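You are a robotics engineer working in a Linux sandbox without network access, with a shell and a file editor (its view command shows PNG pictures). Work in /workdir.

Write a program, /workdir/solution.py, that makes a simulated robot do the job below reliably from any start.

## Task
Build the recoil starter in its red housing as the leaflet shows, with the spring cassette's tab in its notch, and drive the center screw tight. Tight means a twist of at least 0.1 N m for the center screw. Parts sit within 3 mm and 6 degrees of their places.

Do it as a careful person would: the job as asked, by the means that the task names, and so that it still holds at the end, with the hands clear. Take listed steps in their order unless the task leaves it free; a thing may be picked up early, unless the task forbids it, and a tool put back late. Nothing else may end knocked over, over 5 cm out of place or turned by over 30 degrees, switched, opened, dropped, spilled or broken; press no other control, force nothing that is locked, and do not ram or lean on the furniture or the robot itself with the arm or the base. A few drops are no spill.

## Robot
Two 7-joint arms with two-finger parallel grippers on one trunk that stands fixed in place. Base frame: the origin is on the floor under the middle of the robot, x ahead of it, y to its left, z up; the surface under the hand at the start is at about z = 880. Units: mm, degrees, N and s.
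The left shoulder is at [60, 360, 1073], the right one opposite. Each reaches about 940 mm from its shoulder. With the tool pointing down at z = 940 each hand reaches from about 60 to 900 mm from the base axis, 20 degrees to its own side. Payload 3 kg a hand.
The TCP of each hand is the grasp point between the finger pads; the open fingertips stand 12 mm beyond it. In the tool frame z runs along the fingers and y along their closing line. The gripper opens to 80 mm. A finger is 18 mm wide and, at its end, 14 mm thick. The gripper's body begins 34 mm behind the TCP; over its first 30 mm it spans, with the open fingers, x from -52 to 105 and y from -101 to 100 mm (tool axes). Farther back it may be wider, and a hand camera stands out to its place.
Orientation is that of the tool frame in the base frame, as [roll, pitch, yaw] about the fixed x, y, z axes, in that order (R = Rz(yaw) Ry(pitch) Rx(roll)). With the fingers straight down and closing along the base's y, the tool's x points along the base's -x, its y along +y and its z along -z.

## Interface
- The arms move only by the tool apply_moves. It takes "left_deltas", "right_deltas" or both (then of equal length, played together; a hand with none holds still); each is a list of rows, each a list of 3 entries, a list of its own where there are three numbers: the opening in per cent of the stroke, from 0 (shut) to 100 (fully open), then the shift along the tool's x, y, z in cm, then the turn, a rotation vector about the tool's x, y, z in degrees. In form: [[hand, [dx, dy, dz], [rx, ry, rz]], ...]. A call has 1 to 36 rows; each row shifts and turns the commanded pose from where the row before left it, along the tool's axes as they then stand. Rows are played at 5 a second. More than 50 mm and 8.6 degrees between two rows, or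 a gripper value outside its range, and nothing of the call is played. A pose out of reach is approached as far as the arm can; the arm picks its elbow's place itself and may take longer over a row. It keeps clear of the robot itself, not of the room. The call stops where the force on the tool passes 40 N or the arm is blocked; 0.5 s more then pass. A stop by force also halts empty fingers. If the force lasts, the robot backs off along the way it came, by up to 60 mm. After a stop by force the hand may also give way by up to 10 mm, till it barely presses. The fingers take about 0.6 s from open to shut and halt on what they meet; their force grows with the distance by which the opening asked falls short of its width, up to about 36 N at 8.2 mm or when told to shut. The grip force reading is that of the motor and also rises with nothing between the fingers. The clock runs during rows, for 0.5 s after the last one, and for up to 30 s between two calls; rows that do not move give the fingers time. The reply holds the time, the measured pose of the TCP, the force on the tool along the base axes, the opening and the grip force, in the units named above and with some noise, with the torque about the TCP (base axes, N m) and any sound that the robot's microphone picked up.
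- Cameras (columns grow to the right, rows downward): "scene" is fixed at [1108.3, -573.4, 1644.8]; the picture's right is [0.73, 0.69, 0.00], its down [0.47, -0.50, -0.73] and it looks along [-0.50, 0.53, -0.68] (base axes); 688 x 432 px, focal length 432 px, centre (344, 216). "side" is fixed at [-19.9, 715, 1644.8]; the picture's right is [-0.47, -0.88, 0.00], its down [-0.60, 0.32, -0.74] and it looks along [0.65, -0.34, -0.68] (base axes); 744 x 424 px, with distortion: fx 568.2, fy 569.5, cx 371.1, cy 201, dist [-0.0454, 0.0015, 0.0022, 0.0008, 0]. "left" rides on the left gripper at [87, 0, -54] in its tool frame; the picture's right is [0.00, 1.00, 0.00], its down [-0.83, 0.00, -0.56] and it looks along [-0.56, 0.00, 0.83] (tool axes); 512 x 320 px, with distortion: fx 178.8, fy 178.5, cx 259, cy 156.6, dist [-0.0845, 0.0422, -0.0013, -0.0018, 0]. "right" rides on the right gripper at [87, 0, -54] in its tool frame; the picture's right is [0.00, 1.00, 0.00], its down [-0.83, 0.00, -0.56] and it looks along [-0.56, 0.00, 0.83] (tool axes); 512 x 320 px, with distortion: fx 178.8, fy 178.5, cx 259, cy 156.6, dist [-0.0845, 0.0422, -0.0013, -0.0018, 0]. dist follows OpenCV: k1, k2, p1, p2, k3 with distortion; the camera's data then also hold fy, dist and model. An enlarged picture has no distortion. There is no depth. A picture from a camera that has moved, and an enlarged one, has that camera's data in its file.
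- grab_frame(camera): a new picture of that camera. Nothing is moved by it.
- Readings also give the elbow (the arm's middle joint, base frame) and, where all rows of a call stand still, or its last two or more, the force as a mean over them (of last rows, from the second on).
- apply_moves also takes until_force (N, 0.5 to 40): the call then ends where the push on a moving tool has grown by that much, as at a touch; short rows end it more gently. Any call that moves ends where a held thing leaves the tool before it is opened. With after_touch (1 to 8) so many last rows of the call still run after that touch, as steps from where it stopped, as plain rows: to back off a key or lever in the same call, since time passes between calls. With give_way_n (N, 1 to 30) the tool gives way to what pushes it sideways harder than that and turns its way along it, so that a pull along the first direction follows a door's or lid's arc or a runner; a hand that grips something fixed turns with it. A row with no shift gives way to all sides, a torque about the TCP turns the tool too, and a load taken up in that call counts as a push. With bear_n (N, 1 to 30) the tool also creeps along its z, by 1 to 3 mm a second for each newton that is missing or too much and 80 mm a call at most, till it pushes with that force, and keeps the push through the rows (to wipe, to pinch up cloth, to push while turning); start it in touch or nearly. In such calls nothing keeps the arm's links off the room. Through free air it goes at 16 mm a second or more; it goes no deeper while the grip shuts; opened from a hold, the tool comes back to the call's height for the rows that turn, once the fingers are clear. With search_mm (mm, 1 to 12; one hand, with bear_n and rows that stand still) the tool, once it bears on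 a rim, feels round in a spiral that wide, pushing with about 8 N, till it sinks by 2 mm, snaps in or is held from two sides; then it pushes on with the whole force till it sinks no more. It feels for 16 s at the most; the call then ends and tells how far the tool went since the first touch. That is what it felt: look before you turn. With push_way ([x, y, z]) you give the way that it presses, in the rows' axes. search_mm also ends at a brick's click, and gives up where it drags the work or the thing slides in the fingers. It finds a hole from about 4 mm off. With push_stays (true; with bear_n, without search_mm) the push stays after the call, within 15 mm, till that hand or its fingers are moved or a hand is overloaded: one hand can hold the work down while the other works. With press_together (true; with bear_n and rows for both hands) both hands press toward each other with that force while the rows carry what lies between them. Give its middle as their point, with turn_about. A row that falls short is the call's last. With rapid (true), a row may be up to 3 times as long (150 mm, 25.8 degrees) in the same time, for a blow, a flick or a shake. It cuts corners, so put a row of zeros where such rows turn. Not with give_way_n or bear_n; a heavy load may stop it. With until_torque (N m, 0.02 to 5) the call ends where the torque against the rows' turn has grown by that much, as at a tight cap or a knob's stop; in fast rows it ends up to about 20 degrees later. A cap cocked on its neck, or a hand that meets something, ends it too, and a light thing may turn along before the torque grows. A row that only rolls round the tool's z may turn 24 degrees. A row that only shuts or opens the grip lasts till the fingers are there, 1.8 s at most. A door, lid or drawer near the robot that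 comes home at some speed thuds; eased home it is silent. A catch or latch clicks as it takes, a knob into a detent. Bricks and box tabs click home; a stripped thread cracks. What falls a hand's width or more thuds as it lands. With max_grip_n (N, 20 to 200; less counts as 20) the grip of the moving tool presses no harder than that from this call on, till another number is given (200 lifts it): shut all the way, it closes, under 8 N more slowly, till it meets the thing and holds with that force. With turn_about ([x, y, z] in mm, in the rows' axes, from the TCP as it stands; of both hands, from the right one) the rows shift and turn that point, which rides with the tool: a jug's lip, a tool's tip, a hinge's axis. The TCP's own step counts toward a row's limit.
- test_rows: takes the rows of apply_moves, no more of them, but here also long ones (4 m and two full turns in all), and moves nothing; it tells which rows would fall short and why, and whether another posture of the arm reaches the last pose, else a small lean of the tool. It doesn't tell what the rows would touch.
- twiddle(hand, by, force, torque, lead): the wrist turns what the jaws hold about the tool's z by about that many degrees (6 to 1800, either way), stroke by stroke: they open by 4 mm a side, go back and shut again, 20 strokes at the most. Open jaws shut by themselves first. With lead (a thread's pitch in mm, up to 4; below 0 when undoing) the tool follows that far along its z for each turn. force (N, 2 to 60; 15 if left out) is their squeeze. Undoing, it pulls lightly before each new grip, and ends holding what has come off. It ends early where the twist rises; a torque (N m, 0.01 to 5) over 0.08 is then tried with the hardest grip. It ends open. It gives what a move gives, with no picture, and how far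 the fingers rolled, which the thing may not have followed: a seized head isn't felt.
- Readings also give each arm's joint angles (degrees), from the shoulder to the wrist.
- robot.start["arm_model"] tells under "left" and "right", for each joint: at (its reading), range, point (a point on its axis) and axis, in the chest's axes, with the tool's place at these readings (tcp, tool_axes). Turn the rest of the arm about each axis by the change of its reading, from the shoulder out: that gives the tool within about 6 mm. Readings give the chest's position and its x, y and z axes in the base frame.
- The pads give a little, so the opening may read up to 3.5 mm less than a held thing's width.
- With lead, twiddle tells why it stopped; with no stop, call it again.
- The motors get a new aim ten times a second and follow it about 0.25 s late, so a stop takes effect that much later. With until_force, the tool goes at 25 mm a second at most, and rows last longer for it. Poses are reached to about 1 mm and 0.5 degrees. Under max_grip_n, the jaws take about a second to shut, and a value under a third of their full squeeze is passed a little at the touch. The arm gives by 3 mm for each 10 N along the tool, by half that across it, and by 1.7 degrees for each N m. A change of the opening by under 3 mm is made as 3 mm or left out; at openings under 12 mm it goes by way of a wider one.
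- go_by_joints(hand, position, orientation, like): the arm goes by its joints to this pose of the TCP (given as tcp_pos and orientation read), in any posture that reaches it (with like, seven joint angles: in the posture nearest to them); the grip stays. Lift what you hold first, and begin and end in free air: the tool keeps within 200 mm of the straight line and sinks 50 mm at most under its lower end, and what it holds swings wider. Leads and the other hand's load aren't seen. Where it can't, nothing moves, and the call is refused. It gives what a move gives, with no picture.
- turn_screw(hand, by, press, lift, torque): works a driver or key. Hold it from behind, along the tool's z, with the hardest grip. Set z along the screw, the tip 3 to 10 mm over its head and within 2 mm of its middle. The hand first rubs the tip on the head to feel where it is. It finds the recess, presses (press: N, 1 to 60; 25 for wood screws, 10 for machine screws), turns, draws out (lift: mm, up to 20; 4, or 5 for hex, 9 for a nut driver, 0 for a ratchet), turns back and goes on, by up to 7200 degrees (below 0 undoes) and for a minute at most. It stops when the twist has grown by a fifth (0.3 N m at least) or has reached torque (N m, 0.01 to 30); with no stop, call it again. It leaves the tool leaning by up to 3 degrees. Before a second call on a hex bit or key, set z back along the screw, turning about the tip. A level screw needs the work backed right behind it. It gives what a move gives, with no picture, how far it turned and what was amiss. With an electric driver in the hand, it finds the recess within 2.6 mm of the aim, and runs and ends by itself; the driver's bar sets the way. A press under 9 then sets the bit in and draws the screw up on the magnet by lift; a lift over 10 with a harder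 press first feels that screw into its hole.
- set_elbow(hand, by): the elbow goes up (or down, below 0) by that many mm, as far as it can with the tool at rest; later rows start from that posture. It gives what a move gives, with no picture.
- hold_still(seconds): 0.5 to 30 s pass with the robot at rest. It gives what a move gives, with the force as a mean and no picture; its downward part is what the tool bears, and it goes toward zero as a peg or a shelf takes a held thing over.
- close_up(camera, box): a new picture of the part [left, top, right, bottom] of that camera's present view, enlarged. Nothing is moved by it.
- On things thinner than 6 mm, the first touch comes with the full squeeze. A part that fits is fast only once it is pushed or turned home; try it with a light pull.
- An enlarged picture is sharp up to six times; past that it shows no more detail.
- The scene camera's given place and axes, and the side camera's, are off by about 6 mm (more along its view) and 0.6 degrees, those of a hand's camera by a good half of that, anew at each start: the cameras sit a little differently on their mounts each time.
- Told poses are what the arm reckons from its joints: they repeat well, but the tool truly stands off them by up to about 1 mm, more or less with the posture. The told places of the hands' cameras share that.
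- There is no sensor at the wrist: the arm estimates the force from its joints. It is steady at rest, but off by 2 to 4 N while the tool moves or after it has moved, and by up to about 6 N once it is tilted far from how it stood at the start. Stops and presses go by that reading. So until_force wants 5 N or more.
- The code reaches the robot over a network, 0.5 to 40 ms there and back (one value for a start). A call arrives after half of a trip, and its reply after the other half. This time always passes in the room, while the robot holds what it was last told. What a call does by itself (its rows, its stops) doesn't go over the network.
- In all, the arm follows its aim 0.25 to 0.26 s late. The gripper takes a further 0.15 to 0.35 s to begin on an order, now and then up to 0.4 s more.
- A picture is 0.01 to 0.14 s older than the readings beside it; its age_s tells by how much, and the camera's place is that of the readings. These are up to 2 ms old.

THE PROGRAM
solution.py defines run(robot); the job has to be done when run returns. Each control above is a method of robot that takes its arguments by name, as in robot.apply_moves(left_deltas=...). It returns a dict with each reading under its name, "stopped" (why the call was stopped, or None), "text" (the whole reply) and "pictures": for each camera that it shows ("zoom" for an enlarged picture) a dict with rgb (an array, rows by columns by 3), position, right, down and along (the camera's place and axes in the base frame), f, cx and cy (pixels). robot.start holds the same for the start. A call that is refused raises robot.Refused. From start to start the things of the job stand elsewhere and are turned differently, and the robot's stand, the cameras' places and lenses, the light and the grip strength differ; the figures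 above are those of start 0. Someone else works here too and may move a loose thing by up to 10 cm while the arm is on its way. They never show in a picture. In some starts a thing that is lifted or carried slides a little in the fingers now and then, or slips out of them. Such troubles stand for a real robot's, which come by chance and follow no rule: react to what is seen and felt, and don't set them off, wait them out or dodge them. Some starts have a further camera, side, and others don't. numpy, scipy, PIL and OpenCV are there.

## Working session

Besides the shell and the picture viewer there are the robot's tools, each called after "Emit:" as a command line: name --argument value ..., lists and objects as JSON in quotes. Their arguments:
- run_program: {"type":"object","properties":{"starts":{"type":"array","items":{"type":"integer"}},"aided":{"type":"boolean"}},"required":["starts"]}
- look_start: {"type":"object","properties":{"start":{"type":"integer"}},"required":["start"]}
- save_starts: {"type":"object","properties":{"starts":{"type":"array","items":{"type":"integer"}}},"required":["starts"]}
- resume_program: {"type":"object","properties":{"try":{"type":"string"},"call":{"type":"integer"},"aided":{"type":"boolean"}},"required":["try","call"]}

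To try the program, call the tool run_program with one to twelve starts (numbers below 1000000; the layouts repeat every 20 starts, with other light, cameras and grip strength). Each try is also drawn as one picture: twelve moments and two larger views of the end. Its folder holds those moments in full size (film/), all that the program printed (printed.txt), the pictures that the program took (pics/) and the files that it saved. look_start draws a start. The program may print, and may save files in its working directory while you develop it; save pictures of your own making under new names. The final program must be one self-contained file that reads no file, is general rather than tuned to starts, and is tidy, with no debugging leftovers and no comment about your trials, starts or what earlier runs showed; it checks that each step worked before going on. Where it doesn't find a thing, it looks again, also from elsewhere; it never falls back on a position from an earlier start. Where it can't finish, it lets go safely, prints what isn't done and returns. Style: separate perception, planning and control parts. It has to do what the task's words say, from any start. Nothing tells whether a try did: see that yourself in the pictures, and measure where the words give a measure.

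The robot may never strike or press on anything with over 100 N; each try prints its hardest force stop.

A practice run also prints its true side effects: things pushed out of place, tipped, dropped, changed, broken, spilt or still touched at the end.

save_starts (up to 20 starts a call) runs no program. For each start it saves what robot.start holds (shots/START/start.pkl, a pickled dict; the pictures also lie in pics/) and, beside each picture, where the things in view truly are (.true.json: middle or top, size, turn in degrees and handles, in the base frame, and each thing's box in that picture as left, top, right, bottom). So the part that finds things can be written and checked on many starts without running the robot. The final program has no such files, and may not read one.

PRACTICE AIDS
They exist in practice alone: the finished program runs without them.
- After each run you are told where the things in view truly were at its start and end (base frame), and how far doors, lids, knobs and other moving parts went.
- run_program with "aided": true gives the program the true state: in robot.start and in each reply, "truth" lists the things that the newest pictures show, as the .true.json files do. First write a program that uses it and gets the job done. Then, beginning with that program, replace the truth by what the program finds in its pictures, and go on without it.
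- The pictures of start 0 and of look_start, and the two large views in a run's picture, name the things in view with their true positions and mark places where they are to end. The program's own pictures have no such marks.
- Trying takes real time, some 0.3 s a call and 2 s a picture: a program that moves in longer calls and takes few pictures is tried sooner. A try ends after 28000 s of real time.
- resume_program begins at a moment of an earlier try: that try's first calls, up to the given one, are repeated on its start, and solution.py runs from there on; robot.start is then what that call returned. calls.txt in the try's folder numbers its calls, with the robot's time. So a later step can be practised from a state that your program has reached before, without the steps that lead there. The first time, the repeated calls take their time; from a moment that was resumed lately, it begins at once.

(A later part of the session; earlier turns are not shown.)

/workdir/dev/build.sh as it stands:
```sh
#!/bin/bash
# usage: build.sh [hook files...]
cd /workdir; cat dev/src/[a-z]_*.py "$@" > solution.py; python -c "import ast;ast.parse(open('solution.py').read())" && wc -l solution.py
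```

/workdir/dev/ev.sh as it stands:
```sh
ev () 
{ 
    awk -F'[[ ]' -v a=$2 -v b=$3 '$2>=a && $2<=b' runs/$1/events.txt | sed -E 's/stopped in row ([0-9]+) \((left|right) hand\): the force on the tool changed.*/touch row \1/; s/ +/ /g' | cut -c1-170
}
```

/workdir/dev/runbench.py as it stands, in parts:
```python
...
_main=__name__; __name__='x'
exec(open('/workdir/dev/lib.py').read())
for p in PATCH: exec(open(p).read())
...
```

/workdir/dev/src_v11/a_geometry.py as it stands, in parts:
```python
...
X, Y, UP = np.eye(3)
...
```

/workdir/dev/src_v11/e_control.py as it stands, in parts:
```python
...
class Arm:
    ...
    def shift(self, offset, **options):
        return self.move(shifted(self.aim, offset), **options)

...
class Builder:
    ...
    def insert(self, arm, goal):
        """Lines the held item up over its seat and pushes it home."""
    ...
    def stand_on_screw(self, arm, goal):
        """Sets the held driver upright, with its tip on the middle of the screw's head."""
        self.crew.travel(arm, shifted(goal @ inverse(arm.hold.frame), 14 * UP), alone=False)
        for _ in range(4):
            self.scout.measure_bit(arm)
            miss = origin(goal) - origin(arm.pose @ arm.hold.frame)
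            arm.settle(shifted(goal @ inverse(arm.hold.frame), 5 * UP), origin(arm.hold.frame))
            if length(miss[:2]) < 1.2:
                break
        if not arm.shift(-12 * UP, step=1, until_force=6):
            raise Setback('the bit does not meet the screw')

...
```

```bash
cd /workdir; . dev/ev.sh; ev 061_start61 360 440 | cut -c1-170 | head -60
```

```text
[360 630s] #73 track housing align sup 0.96 [768.1, -19.1, 889.2, 0.1, -0.2, 0.1] d [ 0.3 -0. -0.1 -0.1 0. -0. ] 0.5s
[360 630s] #74 track friction plate refit_base sup 0.68 [766.9, -19.5, 937.4, 0.2, -0.8, 0.0] d [-0.6 -0.2 -0.1 0.2 -0.8 0. ] 0.5s
[360 630s] #75 track center screw* inspect sup 0.65 [767.1, -19.5, 934.8, -0.5, 1.8, 0.3] d [-0.3 0.3 0.2 0.3 1.4 -0. ] 0.2s
[364 636s] #76 identify screwdriver examine sup 0.67 [692.5, -348.3, 898.0, -67.4, -67.0, -70.8] d [ 0.3 0.1 0.6 -0. 0. 0.2] 0.5s
[367 642s] #77 track screwdriver close_on sup 0.88 [693.0, -346.9, 896.5, -67.8, -67.4, -70.6] d [ 0.5 1.3 -1.5 -0.5 0. -0.1] 0.1s
[371 646s] settled [-0.1 -0.2 -0.4] [-0.2 -0. 0. ]
[374 651s] grip 39.7 26.4
[376 654s] PRINT Trying again: the fingers did not get a hold on the screwdriver.
[383 662s] #78 track rim follow_board sup 0.90 [768.2, -18.6, 889.9, 0.2, -0.2, -0.1] d [0.2 0.9 0.6 0. 0.1 0.8] 0.2s
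[387 667s] #79 identify screwdriver examine sup 0.68 [691.8, -349.1, 897.5, -67.5, -66.9, -71.0] d [-0.7 -0.8 -0.5 0.1 -0. -0.2] 4.5s
[390 676s] #80 track screwdriver close_on sup 0.91 [692.6, -347.1, 895.1, -67.6, -67.1, -70.8] d [ 0.8 2. -2.4 -0.2 -0. 0.1] 0.1s
[392 679s] settled [-0.1 0.1 0.3] [-0.2 0. 0.2]
[395 684s] grip 33.0 25.7
[396 685s] TAKEN screwdriver right [ 20. 38. 6. 86. -38. 78. -49.] tilt 87.0
[396 685s] FETCHED ('right', 32.5, [6.9, -0.0, 166.0, -163.1, 0.0, 76.1], 'cost', 15.0, 'goal', [767.7, -19.4, 952.6, -0.0, -0.0, -91.3], 'twist', np.float64(-70.0))
[400 694s] #81 track friction plate align sup 0.82 [766.9, -20.5, 937.4, 0.0, -0.6, 0.0] d [-0. -1. -0. -0.2 0.2 -0. ] 0.1s
[400 694s] #82 track center screw* align sup 0.84 [767.2, -19.8, 934.2, 0.9, 1.7, 0.3] d [ 0. -0.3 -0.6 1.3 -0. -0. ] 0.0s
[402 696s] #83 track friction plate align sup 0.71 [766.0, -19.8, 937.3, 0.1, -0.6, 0.0] d [-0.9 -0.3 -0.1 -0.1 0.3 -0. ] 0.1s
[402 696s] #84 track center screw* align sup 0.91 [766.8, -19.6, 934.8, -0.5, 1.8, 0.3] d [-0.3 -0. -0.1 0. -0. -0. ] 0.0s
[402 696s] #85 track screwdriver measure_bit sup 0.82 [766.7, -17.2, 964.6, 1.2, 0.3, -91.0] d [-0. 2.4 -1.8 1.3 -0.7 -0. ] 0.1s
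[408 702s] settled [-0.2 0.4 -0.1] [ 0.2 -0.1 0.2]
[410 704s] #86 track friction plate align sup 0.81 [766.7, -20.9, 936.8, 0.1, -0.5, 0.0] d [-0.3 -1.4 -0.6 -0.2 0.3 -0. ] 0.1s
[410 704s] #87 track center screw* align sup 0.81 [766.8, -19.7, 934.6, -0.4, 1.8, 0.3] d [-0.3 -0.2 -0.2 0. -0. -0. ] 0.0s
[412 706s] #88 track friction plate align sup 0.79 [766.3, -19.8, 936.8, 0.1, -0.4, 0.0] d [-0.6 -0.3 -0.6 -0.1 0.4 0. ] 0.1s
[412 706s] #89 track center screw* align sup 0.90 [766.7, -19.2, 934.8, 0.3, 1.2, 0.3] d [-0.5 0.3 0. 0.8 -0.6 -0. ] 0.0s
[412 706s] #90 track screwdriver measure_bit sup 0.81 [768.2, -20.7, 957.5, 0.6, 0.1, -91.1] d [ 0.7 -1.6 -0. 0.2 -0.3 -0. ] 0.2s
[417 711s] settled [-0.1 -0.1 0.4] [-0. 0.1 0.1]
[419 713s] #91 track friction plate align sup 0.83 [766.7, -20.6, 937.0, 0.1, -0.5, 0.0] d [-0.2 -1.1 -0.4 -0.2 0.4 -0. ] 0.1s
[419 713s] #92 track center screw* align sup 0.87 [766.0, -19.1, 934.9, -0.0, 2.2, 0.3] d [-1.1 0.4 0.1 0.4 0.4 -0. ] 0.0s
[421 714s] #93 track friction plate align sup 0.80 [766.3, -20.2, 937.9, 0.2, -0.5, 0.0] d [-0.7 -0.7 0.5 -0.1 0.3 0. ] 0.1s
[421 714s] #94 track center screw* align sup 0.86 [766.9, -19.6, 934.7, -0.0, 0.6, 0.3] d [-0.3 -0.1 -0.1 0.4 -1.2 -0. ] 0.0s
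[421 714s] #95 track screwdriver measure_bit sup 0.83 [767.6, -19.7, 957.2, 0.2, 0.9, -91.2] d [ 0.1 -0.2 -0.9 0.7 0.3 -0. ] 0.1s
[427 720s] settled [ 0.2 0. -0.1] [-0.1 0.1 0.1]
[428 724s] ! apply_moves ["touch row 13
[429 725s] torque -0.01 yaw 89.0 tip [768.3 -18.4 951.3]
[430 727s] torque -0.12 yaw 83.0 tip [768.8 -17.7 951.3]
[431 729s] torque -0.23 yaw 77.0 tip [769.2 -18. 951.1]
[432 730s] torque -0.13 yaw 71.0 tip [769.1 -18.1 950.4]
[433 732s] torque -0.02 yaw 65.0 tip [769.2 -18.5 950.2]
[434 734s] torque 0.04 yaw 59.0 tip [769.4 -18.7 950.1]
[435 736s] torque 0.16 yaw 53.0 tip [769.3 -18.9 950.2]
[436 738s] torque 0.32 yaw 47.0 tip [769.4 -19.2 950.1]
[437 739s] torque 0.3 yaw 41.0 tip [769.3 -19.3 950.3]
[438 741s] torque 0.5 yaw 35.0 tip [769.4 -19.4 950.3]
[439 743s] torque 0.4 yaw 30.0 tip [769.2 -19.8 950.1]
[440 745s] torque 0.61 yaw 24.0 tip [769.5 -19.8 950.1]
```

```bash
cd /workdir; for f in runs/05[6-9]_*/events.txt runs/061_*/events.txt; do grep -B1 -m1 " torque " $f | head -1 | grep -o 'touch row [0-9]*'; done | sort | uniq -c; grep -h "bit does not meet" runs/0[3-6]*/printed.txt | wc -l; grep -h "hold on the screwdriver" runs/0[4-6]*/printed.txt | wc -l; ls -d runs/0[4-6]* | wc -l; cat runs/0[4-6]*/printed.txt | grep -o "Trying again.*" | sort | uniq -c | sort -rn | head -30
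```

```text
1
3
91
     73 Trying again: the right hand was stopped on its way.
     23 Trying again: the pawl slipped out of the fingers.
     23 Trying again: the fingers did not get a hold on the pawl.
     16 Trying again: the friction plate is no longer where it was.
     15 Trying again: the spring cassette slipped out of the fingers.
     15 Trying again: the pawl is nowhere to be seen.
     12 Trying again: the screwdriver slipped out of the fingers.
     12 Trying again: the pawl cannot be taken as it lies.
     11 Trying again: the friction plate slipped out of the fingers.
     10 Trying again: the housing is no longer where it was.
      9 Trying again: the left hand met something.
      8 Trying again: the screwdriver is nowhere to be seen.
      8 Trying again: the rope reel slipped out of the fingers.
      7 Trying again: the spring cassette is nowhere to be seen.
      7 Trying again: the right hand met something.
      7 Trying again: the pawl is no longer where it was.
      7 Trying again: the friction collar is no longer where it was.
      7 Trying again: the center screw slipped out of the fingers.
      6 Trying again: the fingers did not get a hold on the center screw.
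      5 Trying again: the friction collar slipped out of the fingers.
      5 Trying again: the fingers did not get a hold on the spring cassette.
      4 Trying again: the spring cassette is no longer where it was.
      4 Trying again: the spring cassette does not sit in its place.
      4 Trying again: the center screw is nowhere to be seen.
      4 Trying again: the center screw cannot be taken as it lies.
      3 Trying again: the pawl has fallen in beside the reel.
      3 Trying again: the fingers did not get a hold on the screwdriver.
      3 Trying again: the fingers did not get a hold on the friction collar.
      2 Trying again: the screwdriver is no longer where it was.
      2 Trying again: the rope reel is no longer where it was.
```

```bash
cd /workdir; for f in runs/05[6-9]_*/events.txt runs/061_*/events.txt; do grep -B1 -m1 "\] torque " $f | head -1 | cut -c1-120; done; sed -n 1,200p dev/hooks.py | cut -c1-190 | grep -n "touch" 
```

```text
(no output)
```

```bash
cd /workdir; grep -n "torque" runs/061_start61/events.txt | head -3 | cut -c1-200; grep -n -B1 -m1 "torque" runs/061_start61/events.txt | cut -c1-300;  for f in runs/05[6-9]_*/events.txt runs/061_*/events.txt; do grep -B1 -m1 "torque" $f | head -1 | cut -c1-140; done
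```

```text
187:[429 725s]     torque -0.01 yaw 89.0 tip [768.3 -18.4 951.3]
188:[430 727s]     torque -0.12 yaw 83.0 tip [768.8 -17.7 951.3]
189:[431 729s]     torque -0.23 yaw 77.0 tip [769.2 -18.  951.1]
186-[428 724s]    ! apply_moves ["stopped in row 13 (right hand): the force on the tool changed by as much as was asked; the commanded pose now lies on the row's li"]
187:[429 725s]     torque -0.01 yaw 89.0 tip [768.3 -18.4 951.3]
[1028 1600s]    ! apply_moves ["stopped in row 11 (left hand): the force on the tool changed by as much as was asked; the commanded pose now
[1115 1770s]    ! apply_moves ["stopped in row 12 (right hand): the force on the tool changed by as much as was asked; the commanded pose no
[1510 2321s]    ! apply_moves ["stopped in row 11 (right hand): the force on the tool changed by as much as was asked; the commanded pose no
[1106 1747s]    ! apply_moves ["stopped in row 12 (right hand): the force on the tool changed by as much as was asked; the commanded pose no
[1479 2386s]    ! apply_moves ["stopped in row 11 (right hand): the force on the tool changed by as much as was asked; the commanded pose no
[2190 3910s]    ! apply_moves ["stopped in row 10 (right hand): the force on the tool changed by as much as was asked; the commanded pose no
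[1505 2557s]    ! apply_moves ["stopped in row 11 (right hand): the force on the tool changed by as much as was asked; the commanded pose no
[483 807s]    ! apply_moves ["stopped in row 13 (right hand): the force on the tool changed by as much as was asked; the commanded pose now 
[495 826s]    ! apply_moves ["stopped in row 11 (right hand): the force on the tool changed by as much as was asked; the commanded pose now 
[517 860s]    ! apply_moves ["stopped in row 13 (right hand): the force on the tool changed by as much as was asked; the commanded pose now 
[566 928s]    ! apply_moves ["stopped in row 9 (right hand): the force on the tool changed by as much as was asked; the commanded pose now l
[496 831s]    ! apply_moves ["stopped in row 10 (right hand): the force on the tool changed by as much as was asked; the commanded pose now 
[956 1476s]    ! apply_moves ["stopped in row 11 (right hand): the force on the tool changed by as much as was asked; the commanded pose now
[388 675s]    ! apply_moves ["stopped in row 12 (right hand): the force on the tool changed by as much as was asked; the commanded pose now 
[428 724s]    ! apply_moves ["stopped in row 13 (right hand): the force on the tool changed by as much as was asked; the commanded pose now 
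```

```bash
cd /workdir; cat > /tmp/ed.py <<'E'
import sys; sys.path.insert(0,'/workdir/dev'); from edit import *
sub('e',"if not arm.shift(-12 * UP, step=1, until_force=6):","if not arm.shift(-18 * UP, step=1, until_force=6):")
E
python /tmp/ed.py; dev/build.sh dev/hooks.py; df -h /workdir | tail -1; du -sh runs
```

```text
2524 solution.py
/dev/vda        252G   15G   67G  18% /
13G	runs
```

Emit:
run_program --starts '[69,70,71,72,73,74,75,76,77,78,79,80]' --aided false

```text
start 69: the program ran to its end; ended at 866 s after 508 calls; force stops 0; side effects: none; picture: runs/062_start69/film.png
truly, at the start (base frame, mm): spring cassette middle [785.0, 268.0, 894.0], turned -35.0 degrees; rope reel middle [768.0, 162.0, 902.0], turned -70.0 degrees; starter pawl middle [772.0, -172.0, 902.0], turned -90.0 degrees; starter pawl middle [772.0, -220.0, 902.0], turned -90.0 degrees; friction collar middle [838.0, -210.0, 894.0], turned -90.0 degrees; friction plate middle [840.0, -300.0, 894.0], turned -90.0 degrees; cross screwdriver middle [694.0, -248.0, 904.0], turned -90.0 degrees; maple block middle [770.0, -590.0, 915.0], turned 100.0 degrees; starter leaflet middle [636.0, 615.0, 1013.0], turned -55.0 degrees; starter housing middle [777.0, -1.0, 915.0], turned -90.0 degrees
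truly, at the end (base frame, mm): spring cassette middle [763.0, -20.0, 899.0], turned -91.0 degrees; rope reel middle [768.0, -20.0, 917.0], turned -91.0 degrees; starter pawl middle [767.0, -1.0, 927.0], turned 91.0 degrees; starter pawl middle [770.0, -39.0, 927.0], turned -91.0 degrees; friction collar middle [768.0, -20.0, 932.0], turned -135.0 degrees; friction plate middle [768.0, -20.0, 943.0], turned -86.0 degrees; cross screwdriver middle [692.0, -246.0, 904.0], turned -90.0 degrees; starter leaflet middle [636.0, 615.0, 1013.0], turned -55.0 degrees; maple block middle [770.0, -590.0, 915.0], turned 100.0 degrees; starter job board middle [768.0, -20.0, 903.0], turned -90.0 degrees; starter housing middle [777.0, -1.0, 915.0], turned -90.0 degrees
truly, parts that move: measuring drawer slides from 0 (shut) to 352 (open) mm: 0 at the start, 0 to 0 on the way, 0 at the end; spanners drawer slides from 0 (shut) to 352 (open) mm: 0 at the start, 0 to 0 on the way, 0 at the end; tire inflator pressure dial turns from 0 (shut) to 120 (open) degrees: 0 at the start, 0 to 0 on the way, 0 at the end; tire inflator start button slides from 0 (shut) to 4 (open) mm: -0 at the start, -0 to -0 on the way, -0 at the end; locks drawer slides from 0 (shut) to 352 (open) mm: 0 at the start, 0 to 0 on the way, 0 at the end; bronze bushing slides from 0 (shut) to 17 (open) mm: 0 at the start, 0 to 0 on the way, 0 at the end
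[67 96s] Trying again: the spring cassette is no longer where it was.
[100 160s] Trying again: the spring cassette slipped out of the fingers.
[507 863s] The starter is built and its screw is tight.

start 70: the program ran to its end; ended at 752 s after 438 calls; force stops 0; side effects: none; picture: runs/062_start70/film.png
truly, at the start (base frame, mm): spring cassette middle [785.0, 268.0, 894.0], turned -35.0 degrees; rope reel middle [768.0, 162.0, 902.0], turned -70.0 degrees; starter pawl middle [772.0, -172.0, 902.0], turned -90.0 degrees; starter pawl middle [772.0, -220.0, 902.0], turned -90.0 degrees; friction collar middle [838.0, -210.0, 894.0], turned -90.0 degrees; friction plate middle [840.0, -300.0, 894.0], turned -90.0 degrees; cross screwdriver middle [694.0, -248.0, 904.0], turned -90.0 degrees; starter job board middle [768.0, -20.0, 903.0], turned -90.0 degrees; starter housing middle [777.0, -1.0, 915.0], turned -90.0 degrees
truly, at the end (base frame, mm): spring cassette middle [764.0, -20.0, 899.0], turned -91.0 degrees; rope reel middle [769.0, -20.0, 917.0], turned -92.0 degrees; starter pawl middle [767.0, -2.0, 927.0], turned 90.0 degrees; starter pawl middle [770.0, -40.0, 927.0], turned -92.0 degrees; friction collar middle [769.0, -20.0, 932.0], turned -121.0 degrees; friction plate middle [768.0, -20.0, 943.0], turned -93.0 degrees; cross screwdriver middle [695.0, -246.0, 904.0], turned -89.0 degrees; starter leaflet middle [673.0, 630.0, 1013.0], turned -63.0 degrees; maple block middle [770.0, -590.0, 915.0], turned 100.0 degrees; starter job board middle [768.0, -20.0, 903.0], turned -90.0 degrees; starter housing middle [777.0, -1.0, 915.0], turned -90.0 degrees
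truly, parts that move: measuring drawer slides from 0 (shut) to 352 (open) mm: 0 at the start, 0 to 0 on the way, 0 at the end; spanners drawer slides from 0 (shut) to 352 (open) mm: 0 at the start, 0 to 0 on the way, 0 at the end; tire inflator pressure dial turns from 0 (shut) to 120 (open) degrees: 0 at the start, 0 to 0 on the way, 0 at the end; tire inflator start button slides from 0 (shut) to 4 (open) mm: -0 at the start, -0 to -0 on the way, -0 at the end; locks drawer slides from 0 (shut) to 352 (open) mm: 0 at the start, 0 to 0 on the way, 0 at the end; bronze bushing slides from 0 (shut) to 17 (open) mm: 0 at the start, 0 to 0 on the way, 0 at the end
[437 744s] The starter is built and its screw is tight.

start 71: the program ran to its end; ended at 763 s after 445 calls; force stops 0; side effects: none; picture: runs/062_start71/film.png
truly, at the start (base frame, mm): spring cassette middle [785.0, 268.0, 894.0], turned -35.0 degrees; rope reel middle [768.0, 162.0, 902.0], turned -70.0 degrees; starter pawl middle [772.0, -172.0, 902.0], turned -90.0 degrees; starter pawl middle [772.0, -220.0, 902.0], turned -90.0 degrees; friction collar middle [838.0, -210.0, 894.0], turned -90.0 degrees; friction plate middle [840.0, -300.0, 894.0], turned -90.0 degrees; center screw middle [768.0, -270.0, 902.0], turned -90.0 degrees; starter housing middle [777.0, -1.0, 915.0], turned -90.0 degrees; cross screwdriver middle [694.0, -248.0, 904.0], turned -90.0 degrees; starter job board middle [768.0, -20.0, 903.0], turned -90.0 degrees; tire inflator pressure dial middle [922.0, 5.0, 940.0], turned to 0.0 degrees (shut 0.0, open 120.0); tire inflator start button middle [929.0, -50.0, 928.0], slid to -0.0 (shut 0.0, open 4.0)
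truly, at the end (base frame, mm): spring cassette middle [764.0, -21.0, 899.0], turned -91.0 degrees; rope reel middle [769.0, -20.0, 917.0], turned -91.0 degrees; starter pawl middle [767.0, -1.0, 927.0], turned 89.0 degrees; starter pawl middle [771.0, -39.0, 927.0], turned -91.0 degrees; friction collar middle [769.0, -21.0, 932.0], turned -1.0 degrees; friction plate middle [769.0, -21.0, 943.0], turned -91.0 degrees; cross screwdriver middle [695.0, -249.0, 904.0], turned -90.0 degrees; starter leaflet middle [707.0, 621.0, 1013.0], turned -73.0 degrees; maple block middle [770.0, -590.0, 915.0], turned 100.0 degrees; starter job board middle [769.0, -20.0, 903.0], turned -90.0 degrees; starter housing middle [778.0, -1.0, 915.0], turned -90.0 degrees
truly, parts that move: tire inflator pressure dial turns from 0 (shut) to 120 (open) degrees: 0 at the start, 0 to 0 on the way, 0 at the end; tire inflator start button slides from 0 (shut) to 4 (open) mm: -0 at the start, -0 to -0 on the way, -0 at the end; measuring drawer slides from 0 (shut) to 352 (open) mm: 0 at the start, 0 to 0 on the way, 0 at the end; locks drawer slides from 0 (shut) to 352 (open) mm: 0 at the start, 0 to 0 on the way, 0 at the end
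[444 759s] The starter is built and its screw is tight.

start 72: the program ran to its end; ended at 992 s after 625 calls; force stops 0; side effects: none; picture: runs/062_start72/film.png
truly, at the start (base frame, mm): spring cassette middle [785.0, 268.0, 894.0], turned -35.0 degrees; rope reel middle [768.0, 162.0, 902.0], turned -70.0 degrees; starter pawl middle [772.0, -172.0, 902.0], turned -90.0 degrees; starter pawl middle [772.0, -220.0, 902.0], turned -90.0 degrees; friction collar middle [838.0, -210.0, 894.0], turned -90.0 degrees; friction plate middle [840.0, -300.0, 894.0], turned -90.0 degrees; cross screwdriver middle [694.0, -248.0, 904.0], turned -90.0 degrees; starter housing middle [777.0, -1.0, 915.0], turned -90.0 degrees; starter job board middle [768.0, -20.0, 903.0], turned -90.0 degrees; tire inflator pressure dial middle [922.0, 5.0, 940.0], turned to 0.0 degrees (shut 0.0, open 120.0); tire inflator middle [988.0, -50.0, 961.0], turned -90.0 degrees; tire inflator air chuck middle [990.0, -130.0, 1022.0], turned -90.0 degrees; maple block middle [770.0, -590.0, 915.0], turned 100.0 degrees
truly, at the end (base frame, mm): spring cassette middle [764.0, -20.0, 899.0], turned -91.0 degrees; rope reel middle [768.0, -21.0, 917.0], turned -91.0 degrees; starter pawl middle [766.0, -2.0, 927.0], turned 90.0 degrees; starter pawl middle [770.0, -39.0, 927.0], turned -90.0 degrees; friction collar middle [768.0, -20.0, 932.0], turned -121.0 degrees; friction plate middle [768.0, -20.0, 943.0], turned -93.0 degrees; cross screwdriver middle [695.0, -247.0, 904.0], turned -90.0 degrees; starter leaflet middle [698.0, 594.0, 1013.0], turned -66.0 degrees; maple block middle [770.0, -590.0, 915.0], turned 100.0 degrees; starter job board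 middle [769.0, -20.0, 903.0], turned -90.0 degrees; starter housing middle [778.0, -1.0, 915.0], turned -90.0 degrees
truly, parts that move: tire inflator pressure dial turns from 0 (shut) to 120 (open) degrees: 0 at the start, 0 to 0 on the way, 0 at the end; measuring drawer slides from 0 (shut) to 352 (open) mm: 0 at the start, 0 to 0 on the way, 0 at the end; spanners drawer slides from 0 (shut) to 352 (open) mm: 0 at the start, 0 to 0 on the way, 0 at the end; tire inflator start button slides from 0 (shut) to 4 (open) mm: -0 at the start, -0 to -0 on the way, -0 at the end; locks drawer slides from 0 (shut) to 352 (open) mm: 0 at the start, 0 to 0 on the way, 0 at the end; bronze bushing slides from 0 (shut) to 17 (open) mm: 0 at the start, 0 to 0 on the way, 0 at the end
[74 104s] Trying again: the spring cassette slipped out of the fingers.
[255 368s] Trying again: the pawl slipped out of the fingers.
[383 529s] Trying again: the friction plate slipped out of the fingers.
[624 986s] The starter is built and its screw is tight.

start 73: the program ran to its end; ended at 750 s after 433 calls; force stops 0; side effects: none; picture: runs/062_start73/film.png
truly, at the start (base frame, mm): spring cassette middle [785.0, 268.0, 894.0], turned -35.0 degrees; rope reel middle [768.0, 162.0, 902.0], turned -70.0 degrees; starter pawl middle [772.0, -172.0, 902.0], turned -90.0 degrees; starter pawl middle [772.0, -220.0, 902.0], turned -90.0 degrees; friction collar middle [838.0, -210.0, 894.0], turned -90.0 degrees; friction plate middle [840.0, -300.0, 894.0], turned -90.0 degrees; cross screwdriver middle [694.0, -248.0, 904.0], turned -90.0 degrees; starter leaflet middle [688.0, 591.0, 1013.0], turned -67.0 degrees; starter housing middle [777.0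, -1.0, 915.0], turned -90.0 degrees; maple block middle [770.0, -590.0, 915.0], turned 100.0 degrees; starter job board middle [768.0, -20.0, 903.0], turned -90.0 degrees
truly, at the end (base frame, mm): spring cassette middle [763.0, -21.0, 899.0], turned -90.0 degrees; rope reel middle [768.0, -20.0, 917.0], turned -91.0 degrees; starter pawl middle [766.0, 0.0, 927.0], turned 90.0 degrees; starter pawl middle [770.0, -39.0, 927.0], turned -90.0 degrees; friction collar middle [768.0, -20.0, 932.0], turned -122.0 degrees; friction plate middle [768.0, -20.0, 943.0], turned -92.0 degrees; cross screwdriver middle [693.0, -247.0, 904.0], turned -90.0 degrees; starter leaflet middle [688.0, 591.0, 1013.0], turned -67.0 degrees; maple block middle [770.0, -590.0, 915.0], turned 100.0 degrees; starter job board middle [768.0, -20.0, 903.0], turned -90.0 degrees; starter housing middle [777.0, -1.0, 915.0], turned -91.0 degrees
truly, parts that move: measuring drawer slides from 0 (shut) to 352 (open) mm: 0 at the start, 0 to 0 on the way, 0 at the end; tire inflator pressure dial turns from 0 (shut) to 120 (open) degrees: 0 at the start, 0 to 0 on the way, 0 at the end; tire inflator start button slides from 0 (shut) to 4 (open) mm: -0 at the start, -0 to -0 on the way, -0 at the end; locks drawer slides from 0 (shut) to 352 (open) mm: 0 at the start, 0 to 0 on the way, 0 at the end; bronze bushing slides from 0 (shut) to 17 (open) mm: 0 at the start, 0 to 0 on the way, 0 at the end
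[432 744s] The starter is built and its screw is tight.

start 74: the program ran to its end; ended at 789 s after 474 calls; force stops 0; side effects: none; picture: runs/062_start74/film.png
truly, at the start (base frame, mm): spring cassette middle [785.0, 268.0, 894.0], turned -35.0 degrees; rope reel middle [768.0, 162.0, 902.0], turned -70.0 degrees; starter pawl middle [772.0, -172.0, 902.0], turned -90.0 degrees; starter pawl middle [772.0, -220.0, 902.0], turned -90.0 degrees; friction collar middle [838.0, -210.0, 894.0], turned -90.0 degrees; friction plate middle [840.0, -300.0, 894.0], turned -90.0 degrees; cross screwdriver middle [694.0, -248.0, 904.0], turned -90.0 degrees; starter leaflet middle [680.0, 594.0, 1013.0], turned -77.0 degrees; starter housing middle [777.0, -1.0, 915.0], turned -90.0 degrees; starter job board middle [768.0, -20.0, 903.0], turned -90.0 degrees
truly, at the end (base frame, mm): spring cassette middle [764.0, -21.0, 899.0], turned -90.0 degrees; rope reel middle [768.0, -21.0, 917.0], turned -91.0 degrees; starter pawl middle [766.0, -2.0, 927.0], turned 91.0 degrees; starter pawl middle [770.0, -40.0, 927.0], turned -92.0 degrees; friction collar middle [768.0, -21.0, 932.0], turned -120.0 degrees; friction plate middle [768.0, -21.0, 943.0], turned -91.0 degrees; cross screwdriver middle [695.0, -249.0, 904.0], turned -90.0 degrees; starter leaflet middle [680.0, 594.0, 1013.0], turned -77.0 degrees; maple block middle [770.0, -590.0, 915.0], turned 100.0 degrees; starter job board middle [768.0, -20.0, 903.0], turned -90.0 degrees; starter housing middle [777.0, -2.0, 915.0], turned -90.0 degrees
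truly, parts that move: measuring drawer slides from 0 (shut) to 352 (open) mm: 0 at the start, 0 to 0 on the way, 0 at the end; spanners drawer slides from 0 (shut) to 352 (open) mm: 0 at the start, 0 to 0 on the way, 0 at the end; tire inflator pressure dial turns from 0 (shut) to 120 (open) degrees: 0 at the start, 0 to 0 on the way, 0 at the end; tire inflator start button slides from 0 (shut) to 4 (open) mm: -0 at the start, -0 to -0 on the way, -0 at the end; locks drawer slides from 0 (shut) to 352 (open) mm: 0 at the start, 0 to 0 on the way, 0 at the end; bronze bushing slides from 0 (shut) to 17 (open) mm: 0 at the start, 0 to 0 on the way, 0 at the end
[473 783s] The starter is built and its screw is tight.

start 75: the program ran to its end; ended at 800 s after 475 calls; force stops 0; side effects: none; picture: runs/062_start75/film.png
truly, at the start (base frame, mm): spring cassette middle [785.0, 268.0, 894.0], turned -35.0 degrees; rope reel middle [768.0, 162.0, 902.0], turned -70.0 degrees; starter pawl middle [772.0, -172.0, 902.0], turned -90.0 degrees; starter pawl middle [772.0, -220.0, 902.0], turned -90.0 degrees; friction collar middle [838.0, -210.0, 894.0], turned -90.0 degrees; friction plate middle [840.0, -300.0, 894.0], turned -90.0 degrees; center screw middle [768.0, -270.0, 902.0], turned -90.0 degrees; cross screwdriver middle [694.0, -248.0, 904.0], turned -90.0 degrees; starter job board middle [768.0, -20.0, 903.0], turned -90.0 degrees; starter housing middle [777.0, -1.0, 915.0], turned -90.0 degrees; starter leaflet middle [697.0, 600.0, 1013.0], turned -67.0 degrees
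truly, at the end (base frame, mm): spring cassette middle [764.0, -20.0, 899.0], turned -91.0 degrees; rope reel middle [769.0, -20.0, 917.0], turned -91.0 degrees; starter pawl middle [767.0, -2.0, 927.0], turned 89.0 degrees; starter pawl middle [771.0, -39.0, 927.0], turned -89.0 degrees; friction collar middle [768.0, -21.0, 932.0], turned -120.0 degrees; friction plate middle [768.0, -20.0, 943.0], turned -92.0 degrees; cross screwdriver middle [697.0, -250.0, 904.0], turned -90.0 degrees; starter leaflet middle [697.0, 600.0, 1013.0], turned -67.0 degrees; maple block middle [770.0, -590.0, 915.0], turned 100.0 degrees; starter job board middle [768.0, -20.0, 903.0], turned -90.0 degrees; starter housing middle [777.0, -1.0, 915.0], turned -90.0 degrees
truly, parts that move: measuring drawer slides from 0 (shut) to 352 (open) mm: 0 at the start, 0 to 0 on the way, 0 at the end; spanners drawer slides from 0 (shut) to 352 (open) mm: 0 at the start, 0 to 0 on the way, 0 at the end; tire inflator pressure dial turns from 0 (shut) to 120 (open) degrees: 0 at the start, 0 to 0 on the way, 0 at the end; tire inflator start button slides from 0 (shut) to 4 (open) mm: -0 at the start, -0 to -0 on the way, -0 at the end; locks drawer slides from 0 (shut) to 352 (open) mm: 0 at the start, 0 to 0 on the way, 0 at the end
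[254 358s] Trying again: the friction plate slipped out of the fingers.
[474 796s] The starter is built and its screw is tight.

start 76: the program ran to its end; ended at 851 s after 502 calls; force stops 0; side effects: none; picture: runs/062_start76/film.png
truly, at the start (base frame, mm): spring cassette middle [785.0, 268.0, 894.0], turned -35.0 degrees; rope reel middle [768.0, 162.0, 902.0], turned -70.0 degrees; starter pawl middle [772.0, -172.0, 902.0], turned -90.0 degrees; starter pawl middle [772.0, -220.0, 902.0], turned -90.0 degrees; friction collar middle [838.0, -210.0, 894.0], turned -90.0 degrees; friction plate middle [840.0, -300.0, 894.0], turned -90.0 degrees; center screw middle [768.0, -270.0, 902.0], turned -90.0 degrees; starter housing middle [777.0, -1.0, 915.0], turned -90.0 degrees; cross screwdriver middle [694.0, -248.0, 904.0], turned -90.0 degrees; starter job board middle [768.0, -20.0, 903.0], turned -90.0 degrees; tire inflator pressure dial middle [922.0, 5.0, 940.0], turned to 0.0 degrees (shut 0.0, open 120.0); maple block middle [770.0, -590.0, 915.0], turned 100.0 degrees; tire inflator start button middle [929.0, -50.0, 928.0], slid to -0.0 (shut 0.0, open 4.0)
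truly, at the end (base frame, mm): spring cassette middle [764.0, -20.0, 899.0], turned -91.0 degrees; rope reel middle [768.0, -20.0, 917.0], turned -92.0 degrees; starter pawl middle [766.0, -2.0, 927.0], turned 91.0 degrees; starter pawl middle [769.0, -39.0, 927.0], turned -92.0 degrees; friction collar middle [768.0, -20.0, 932.0], turned -121.0 degrees; friction plate middle [769.0, -20.0, 943.0], turned -92.0 degrees; center screw middle [768.0, -20.0, 943.0], turned -169.0 degrees; cross screwdriver middle [694.0, -248.0, 904.0], turned -90.0 degrees; starter leaflet middle [662.0, 635.0, 1013.0], turned -70.0 degrees; maple block middle [770.0, -590.0, 915.0], turned 100.0 degrees; starter job board middle [768.0, -20.0, 903.0], turned -90.0 degrees; starter housing middle [777.0, -1.0, 915.0], turned -90.0 degrees
truly, parts that move: tire inflator pressure dial turns from 0 (shut) to 120 (open) degrees: 0 at the start, 0 to 0 on the way, 0 at the end; tire inflator start button slides from 0 (shut) to 4 (open) mm: -0 at the start, -0 to -0 on the way, -0 at the end; measuring drawer slides from 0 (shut) to 352 (open) mm: 0 at the start, 0 to 0 on the way, 0 at the end; spanners drawer slides from 0 (shut) to 352 (open) mm: 0 at the start, 0 to 0 on the way, 0 at the end; locks drawer slides from 0 (shut) to 352 (open) mm: 0 at the start, 0 to 0 on the way, 0 at the end
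[501 846s] The starter is built and its screw is tight.

start 77: the program ran to its end; ended at 734 s after 434 calls; force stops 0; side effects: none; picture: runs/062_start77/film.png
truly, at the start (base frame, mm): spring cassette middle [785.0, 268.0, 894.0], turned -35.0 degrees; rope reel middle [768.0, 162.0, 902.0], turned -70.0 degrees; starter pawl middle [772.0, -172.0, 902.0], turned -90.0 degrees; starter pawl middle [772.0, -220.0, 902.0], turned -90.0 degrees; friction collar middle [838.0, -210.0, 894.0], turned -90.0 degrees; friction plate middle [840.0, -300.0, 894.0], turned -90.0 degrees; center screw middle [768.0, -270.0, 902.0], turned -90.0 degrees; cross screwdriver middle [694.0, -248.0, 904.0], turned -90.0 degrees
truly, at the end (base frame, mm): spring cassette middle [764.0, -20.0, 899.0], turned -90.0 degrees; rope reel middle [768.0, -20.0, 917.0], turned -91.0 degrees; starter pawl middle [770.0, -39.0, 927.0], turned -92.0 degrees; starter pawl middle [767.0, -1.0, 927.0], turned 90.0 degrees; friction collar middle [768.0, -20.0, 932.0], turned -121.0 degrees; friction plate middle [768.0, -20.0, 943.0], turned -91.0 degrees; center screw middle [768.0, -20.0, 943.0], turned -129.0 degrees; cross screwdriver middle [692.0, -247.0, 904.0], turned -91.0 degrees; starter leaflet middle [662.0, 607.0, 1013.0], turned -55.0 degrees; maple block middle [770.0, -590.0, 915.0], turned 100.0 degrees; starter job board middle [768.0, -20.0, 903.0], turned -90.0 degrees; starter housing middle [777.0, -1.0, 915.0], turned -90.0 degrees
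truly, parts that move: measuring drawer slides from 0 (shut) to 352 (open) mm: 0 at the start, 0 to 0 on the way, 0 at the end; spanners drawer slides from 0 (shut) to 352 (open) mm: 0 at the start, 0 to 0 on the way, 0 at the end; tire inflator pressure dial turns from 0 (shut) to 120 (open) degrees: 0 at the start, 0 to 0 on the way, 0 at the end; tire inflator start button slides from 0 (shut) to 4 (open) mm: -0 at the start, -0 to -0 on the way, -0 at the end; locks drawer slides from 0 (shut) to 352 (open) mm: 0 at the start, 0 to 0 on the way, 0 at the end
[433 730s] The starter is built and its screw is tight.

start 78: the program ran to its end; ended at 739 s after 426 calls; force stops 0; side effects: none; picture: runs/062_start78/film.png
truly, at the start (base frame, mm): spring cassette middle [785.0, 268.0, 894.0], turned -35.0 degrees; rope reel middle [768.0, 162.0, 902.0], turned -70.0 degrees; starter pawl middle [772.0, -172.0, 902.0], turned -90.0 degrees; starter pawl middle [772.0, -220.0, 902.0], turned -90.0 degrees; friction collar middle [838.0, -210.0, 894.0], turned -90.0 degrees; friction plate middle [840.0, -300.0, 894.0], turned -90.0 degrees; center screw middle [768.0, -270.0, 902.0], turned -90.0 degrees; cross screwdriver middle [694.0, -248.0, 904.0], turned -90.0 degrees; starter housing middle [777.0, -1.0, 915.0], turned -90.0 degrees; starter job board middle [768.0, -20.0, 903.0], turned -90.0 degrees; maple block middle [770.0, -590.0, 915.0], turned 100.0 degrees; tire inflator pressure dial middle [922.0, 5.0, 940.0], turned to 0.0 degrees (shut 0.0, open 120.0)
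truly, at the end (base frame, mm): spring cassette middle [764.0, -21.0, 899.0], turned -90.0 degrees; rope reel middle [768.0, -20.0, 917.0], turned -92.0 degrees; starter pawl middle [767.0, -1.0, 927.0], turned 90.0 degrees; starter pawl middle [770.0, -39.0, 927.0], turned -92.0 degrees; friction collar middle [768.0, -20.0, 932.0], turned -1.0 degrees; friction plate middle [768.0, -20.0, 943.0], turned -90.0 degrees; center screw middle [768.0, -20.0, 943.0], turned -118.0 degrees; cross screwdriver middle [697.0, -245.0, 904.0], turned -89.0 degrees; starter leaflet middle [672.0, 592.0, 1013.0], turned -56.0 degrees; maple block middle [770.0, -590.0, 915.0], turned 100.0 degrees; starter job board middle [768.0, -20.0, 903.0], turned -90.0 degrees; starter housing middle [777.0, -1.0, 915.0], turned -90.0 degrees
truly, parts that move: tire inflator pressure dial turns from 0 (shut) to 120 (open) degrees: 0 at the start, 0 to 0 on the way, 0 at the end; measuring drawer slides from 0 (shut) to 352 (open) mm: 0 at the start, 0 to 0 on the way, 0 at the end; spanners drawer slides from 0 (shut) to 352 (open) mm: 0 at the start, 0 to 0 on the way, 0 at the end; tire inflator start button slides from 0 (shut) to 4 (open) mm: -0 at the start, -0 to -0 on the way, -0 at the end; locks drawer slides from 0 (shut) to 352 (open) mm: 0 at the start, 0 to 0 on the way, 0 at the end
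[425 732s] The starter is built and its screw is tight.

start 79: the program ran to its end; ended at 1068 s after 657 calls; force stops 0; side effects: none; picture: runs/062_start79/film.png
truly, at the start (base frame, mm): spring cassette middle [785.0, 268.0, 894.0], turned -35.0 degrees; rope reel middle [768.0, 162.0, 902.0], turned -70.0 degrees; starter pawl middle [772.0, -172.0, 902.0], turned -90.0 degrees; starter pawl middle [772.0, -220.0, 902.0], turned -90.0 degrees; friction collar middle [838.0, -210.0, 894.0], turned -90.0 degrees; friction plate middle [840.0, -300.0, 894.0], turned -90.0 degrees; cross screwdriver middle [694.0, -248.0, 904.0], turned -90.0 degrees; starter housing middle [777.0, -1.0, 915.0], turned -90.0 degrees; starter job board middle [768.0, -20.0, 903.0], turned -90.0 degrees; tire inflator pressure dial middle [922.0, 5.0, 940.0], turned to 0.0 degrees (shut 0.0, open 120.0); maple block middle [770.0, -590.0, 915.0], turned 100.0 degrees
truly, at the end (base frame, mm): spring cassette middle [763.0, -19.0, 899.0], turned -91.0 degrees; rope reel middle [768.0, -20.0, 917.0], turned -92.0 degrees; starter pawl middle [766.0, -2.0, 927.0], turned 90.0 degrees; starter pawl middle [769.0, -39.0, 927.0], turned -91.0 degrees; friction collar middle [768.0, -20.0, 932.0], turned -31.0 degrees; friction plate middle [768.0, -21.0, 943.0], turned -91.0 degrees; cross screwdriver middle [694.0, -248.0, 904.0], turned -91.0 degrees; starter leaflet middle [713.0, 638.0, 1013.0], turned -66.0 degrees; maple block middle [770.0, -590.0, 915.0], turned 100.0 degrees; starter job board middle [768.0, -20.0, 903.0], turned -90.0 degrees; starter housing middle [777.0, -1.0, 915.0], turned -90.0 degrees
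truly, parts that move: tire inflator pressure dial turns from 0 (shut) to 120 (open) degrees: 0 at the start, 0 to 0 on the way, 0 at the end; measuring drawer slides from 0 (shut) to 352 (open) mm: 0 at the start, 0 to 0 on the way, 0 at the end; spanners drawer slides from 0 (shut) to 352 (open) mm: 0 at the start, 0 to 0 on the way, 0 at the end; tire inflator start button slides from 0 (shut) to 4 (open) mm: -0 at the start, -0 to -0 on the way, -0 at the end; locks drawer slides from 0 (shut) to 352 (open) mm: 0 at the start, 0 to 0 on the way, 0 at the end
[120 179s] Trying again: the rope reel slipped out of the fingers.
[188 281s] Trying again: the spring cassette slipped out of the fingers.
[261 387s] Trying again: the rope reel slipped out of the fingers.
[656 1065s] The starter is built and its screw is tight.

start 80: the program ran to its end; ended at 748 s after 431 calls; force stops 0; side effects: none; picture: runs/062_start80/film.png
truly, at the start (base frame, mm): spring cassette middle [785.0, 268.0, 894.0], turned -35.0 degrees; rope reel middle [768.0, 162.0, 902.0], turned -70.0 degrees; starter pawl middle [772.0, -172.0, 902.0], turned -90.0 degrees; starter pawl middle [772.0, -220.0, 902.0], turned -90.0 degrees; friction collar middle [838.0, -210.0, 894.0], turned -90.0 degrees; friction plate middle [840.0, -300.0, 894.0], turned -90.0 degrees; cross screwdriver middle [694.0, -248.0, 904.0], turned -90.0 degrees
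truly, at the end (base frame, mm): spring cassette middle [765.0, -21.0, 899.0], turned -90.0 degrees; rope reel middle [769.0, -21.0, 917.0], turned -91.0 degrees; starter pawl middle [771.0, -40.0, 927.0], turned -92.0 degrees; starter pawl middle [767.0, -2.0, 927.0], turned 90.0 degrees; friction collar middle [769.0, -21.0, 932.0], turned -135.0 degrees; friction plate middle [769.0, -21.0, 943.0], turned -81.0 degrees; cross screwdriver middle [697.0, -248.0, 904.0], turned -89.0 degrees; starter leaflet middle [651.0, 642.0, 1013.0], turned -66.0 degrees; maple block middle [770.0, -590.0, 915.0], turned 100.0 degrees; starter job board middle [769.0, -20.0, 903.0], turned -90.0 degrees; starter housing middle [778.0, -1.0, 915.0], turned -90.0 degrees
truly, parts that move: measuring drawer slides from 0 (shut) to 352 (open) mm: 0 at the start, 0 to 0 on the way, 0 at the end; spanners drawer slides from 0 (shut) to 352 (open) mm: 0 at the start, 0 to 0 on the way, 0 at the end; tire inflator pressure dial turns from 0 (shut) to 120 (open) degrees: 0 at the start, 0 to 0 on the way, 0 at the end; tire inflator start button slides from 0 (shut) to 4 (open) mm: -0 at the start, -0 to -0 on the way, -0 at the end; locks drawer slides from 0 (shut) to 352 (open) mm: 0 at the start, 0 to 0 on the way, 0 at the end; bronze bushing slides from 0 (shut) to 17 (open) mm: 0 at the start, 0 to 0 on the way, 0 at the end
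[430 744s] The starter is built and its screw is tight.
```

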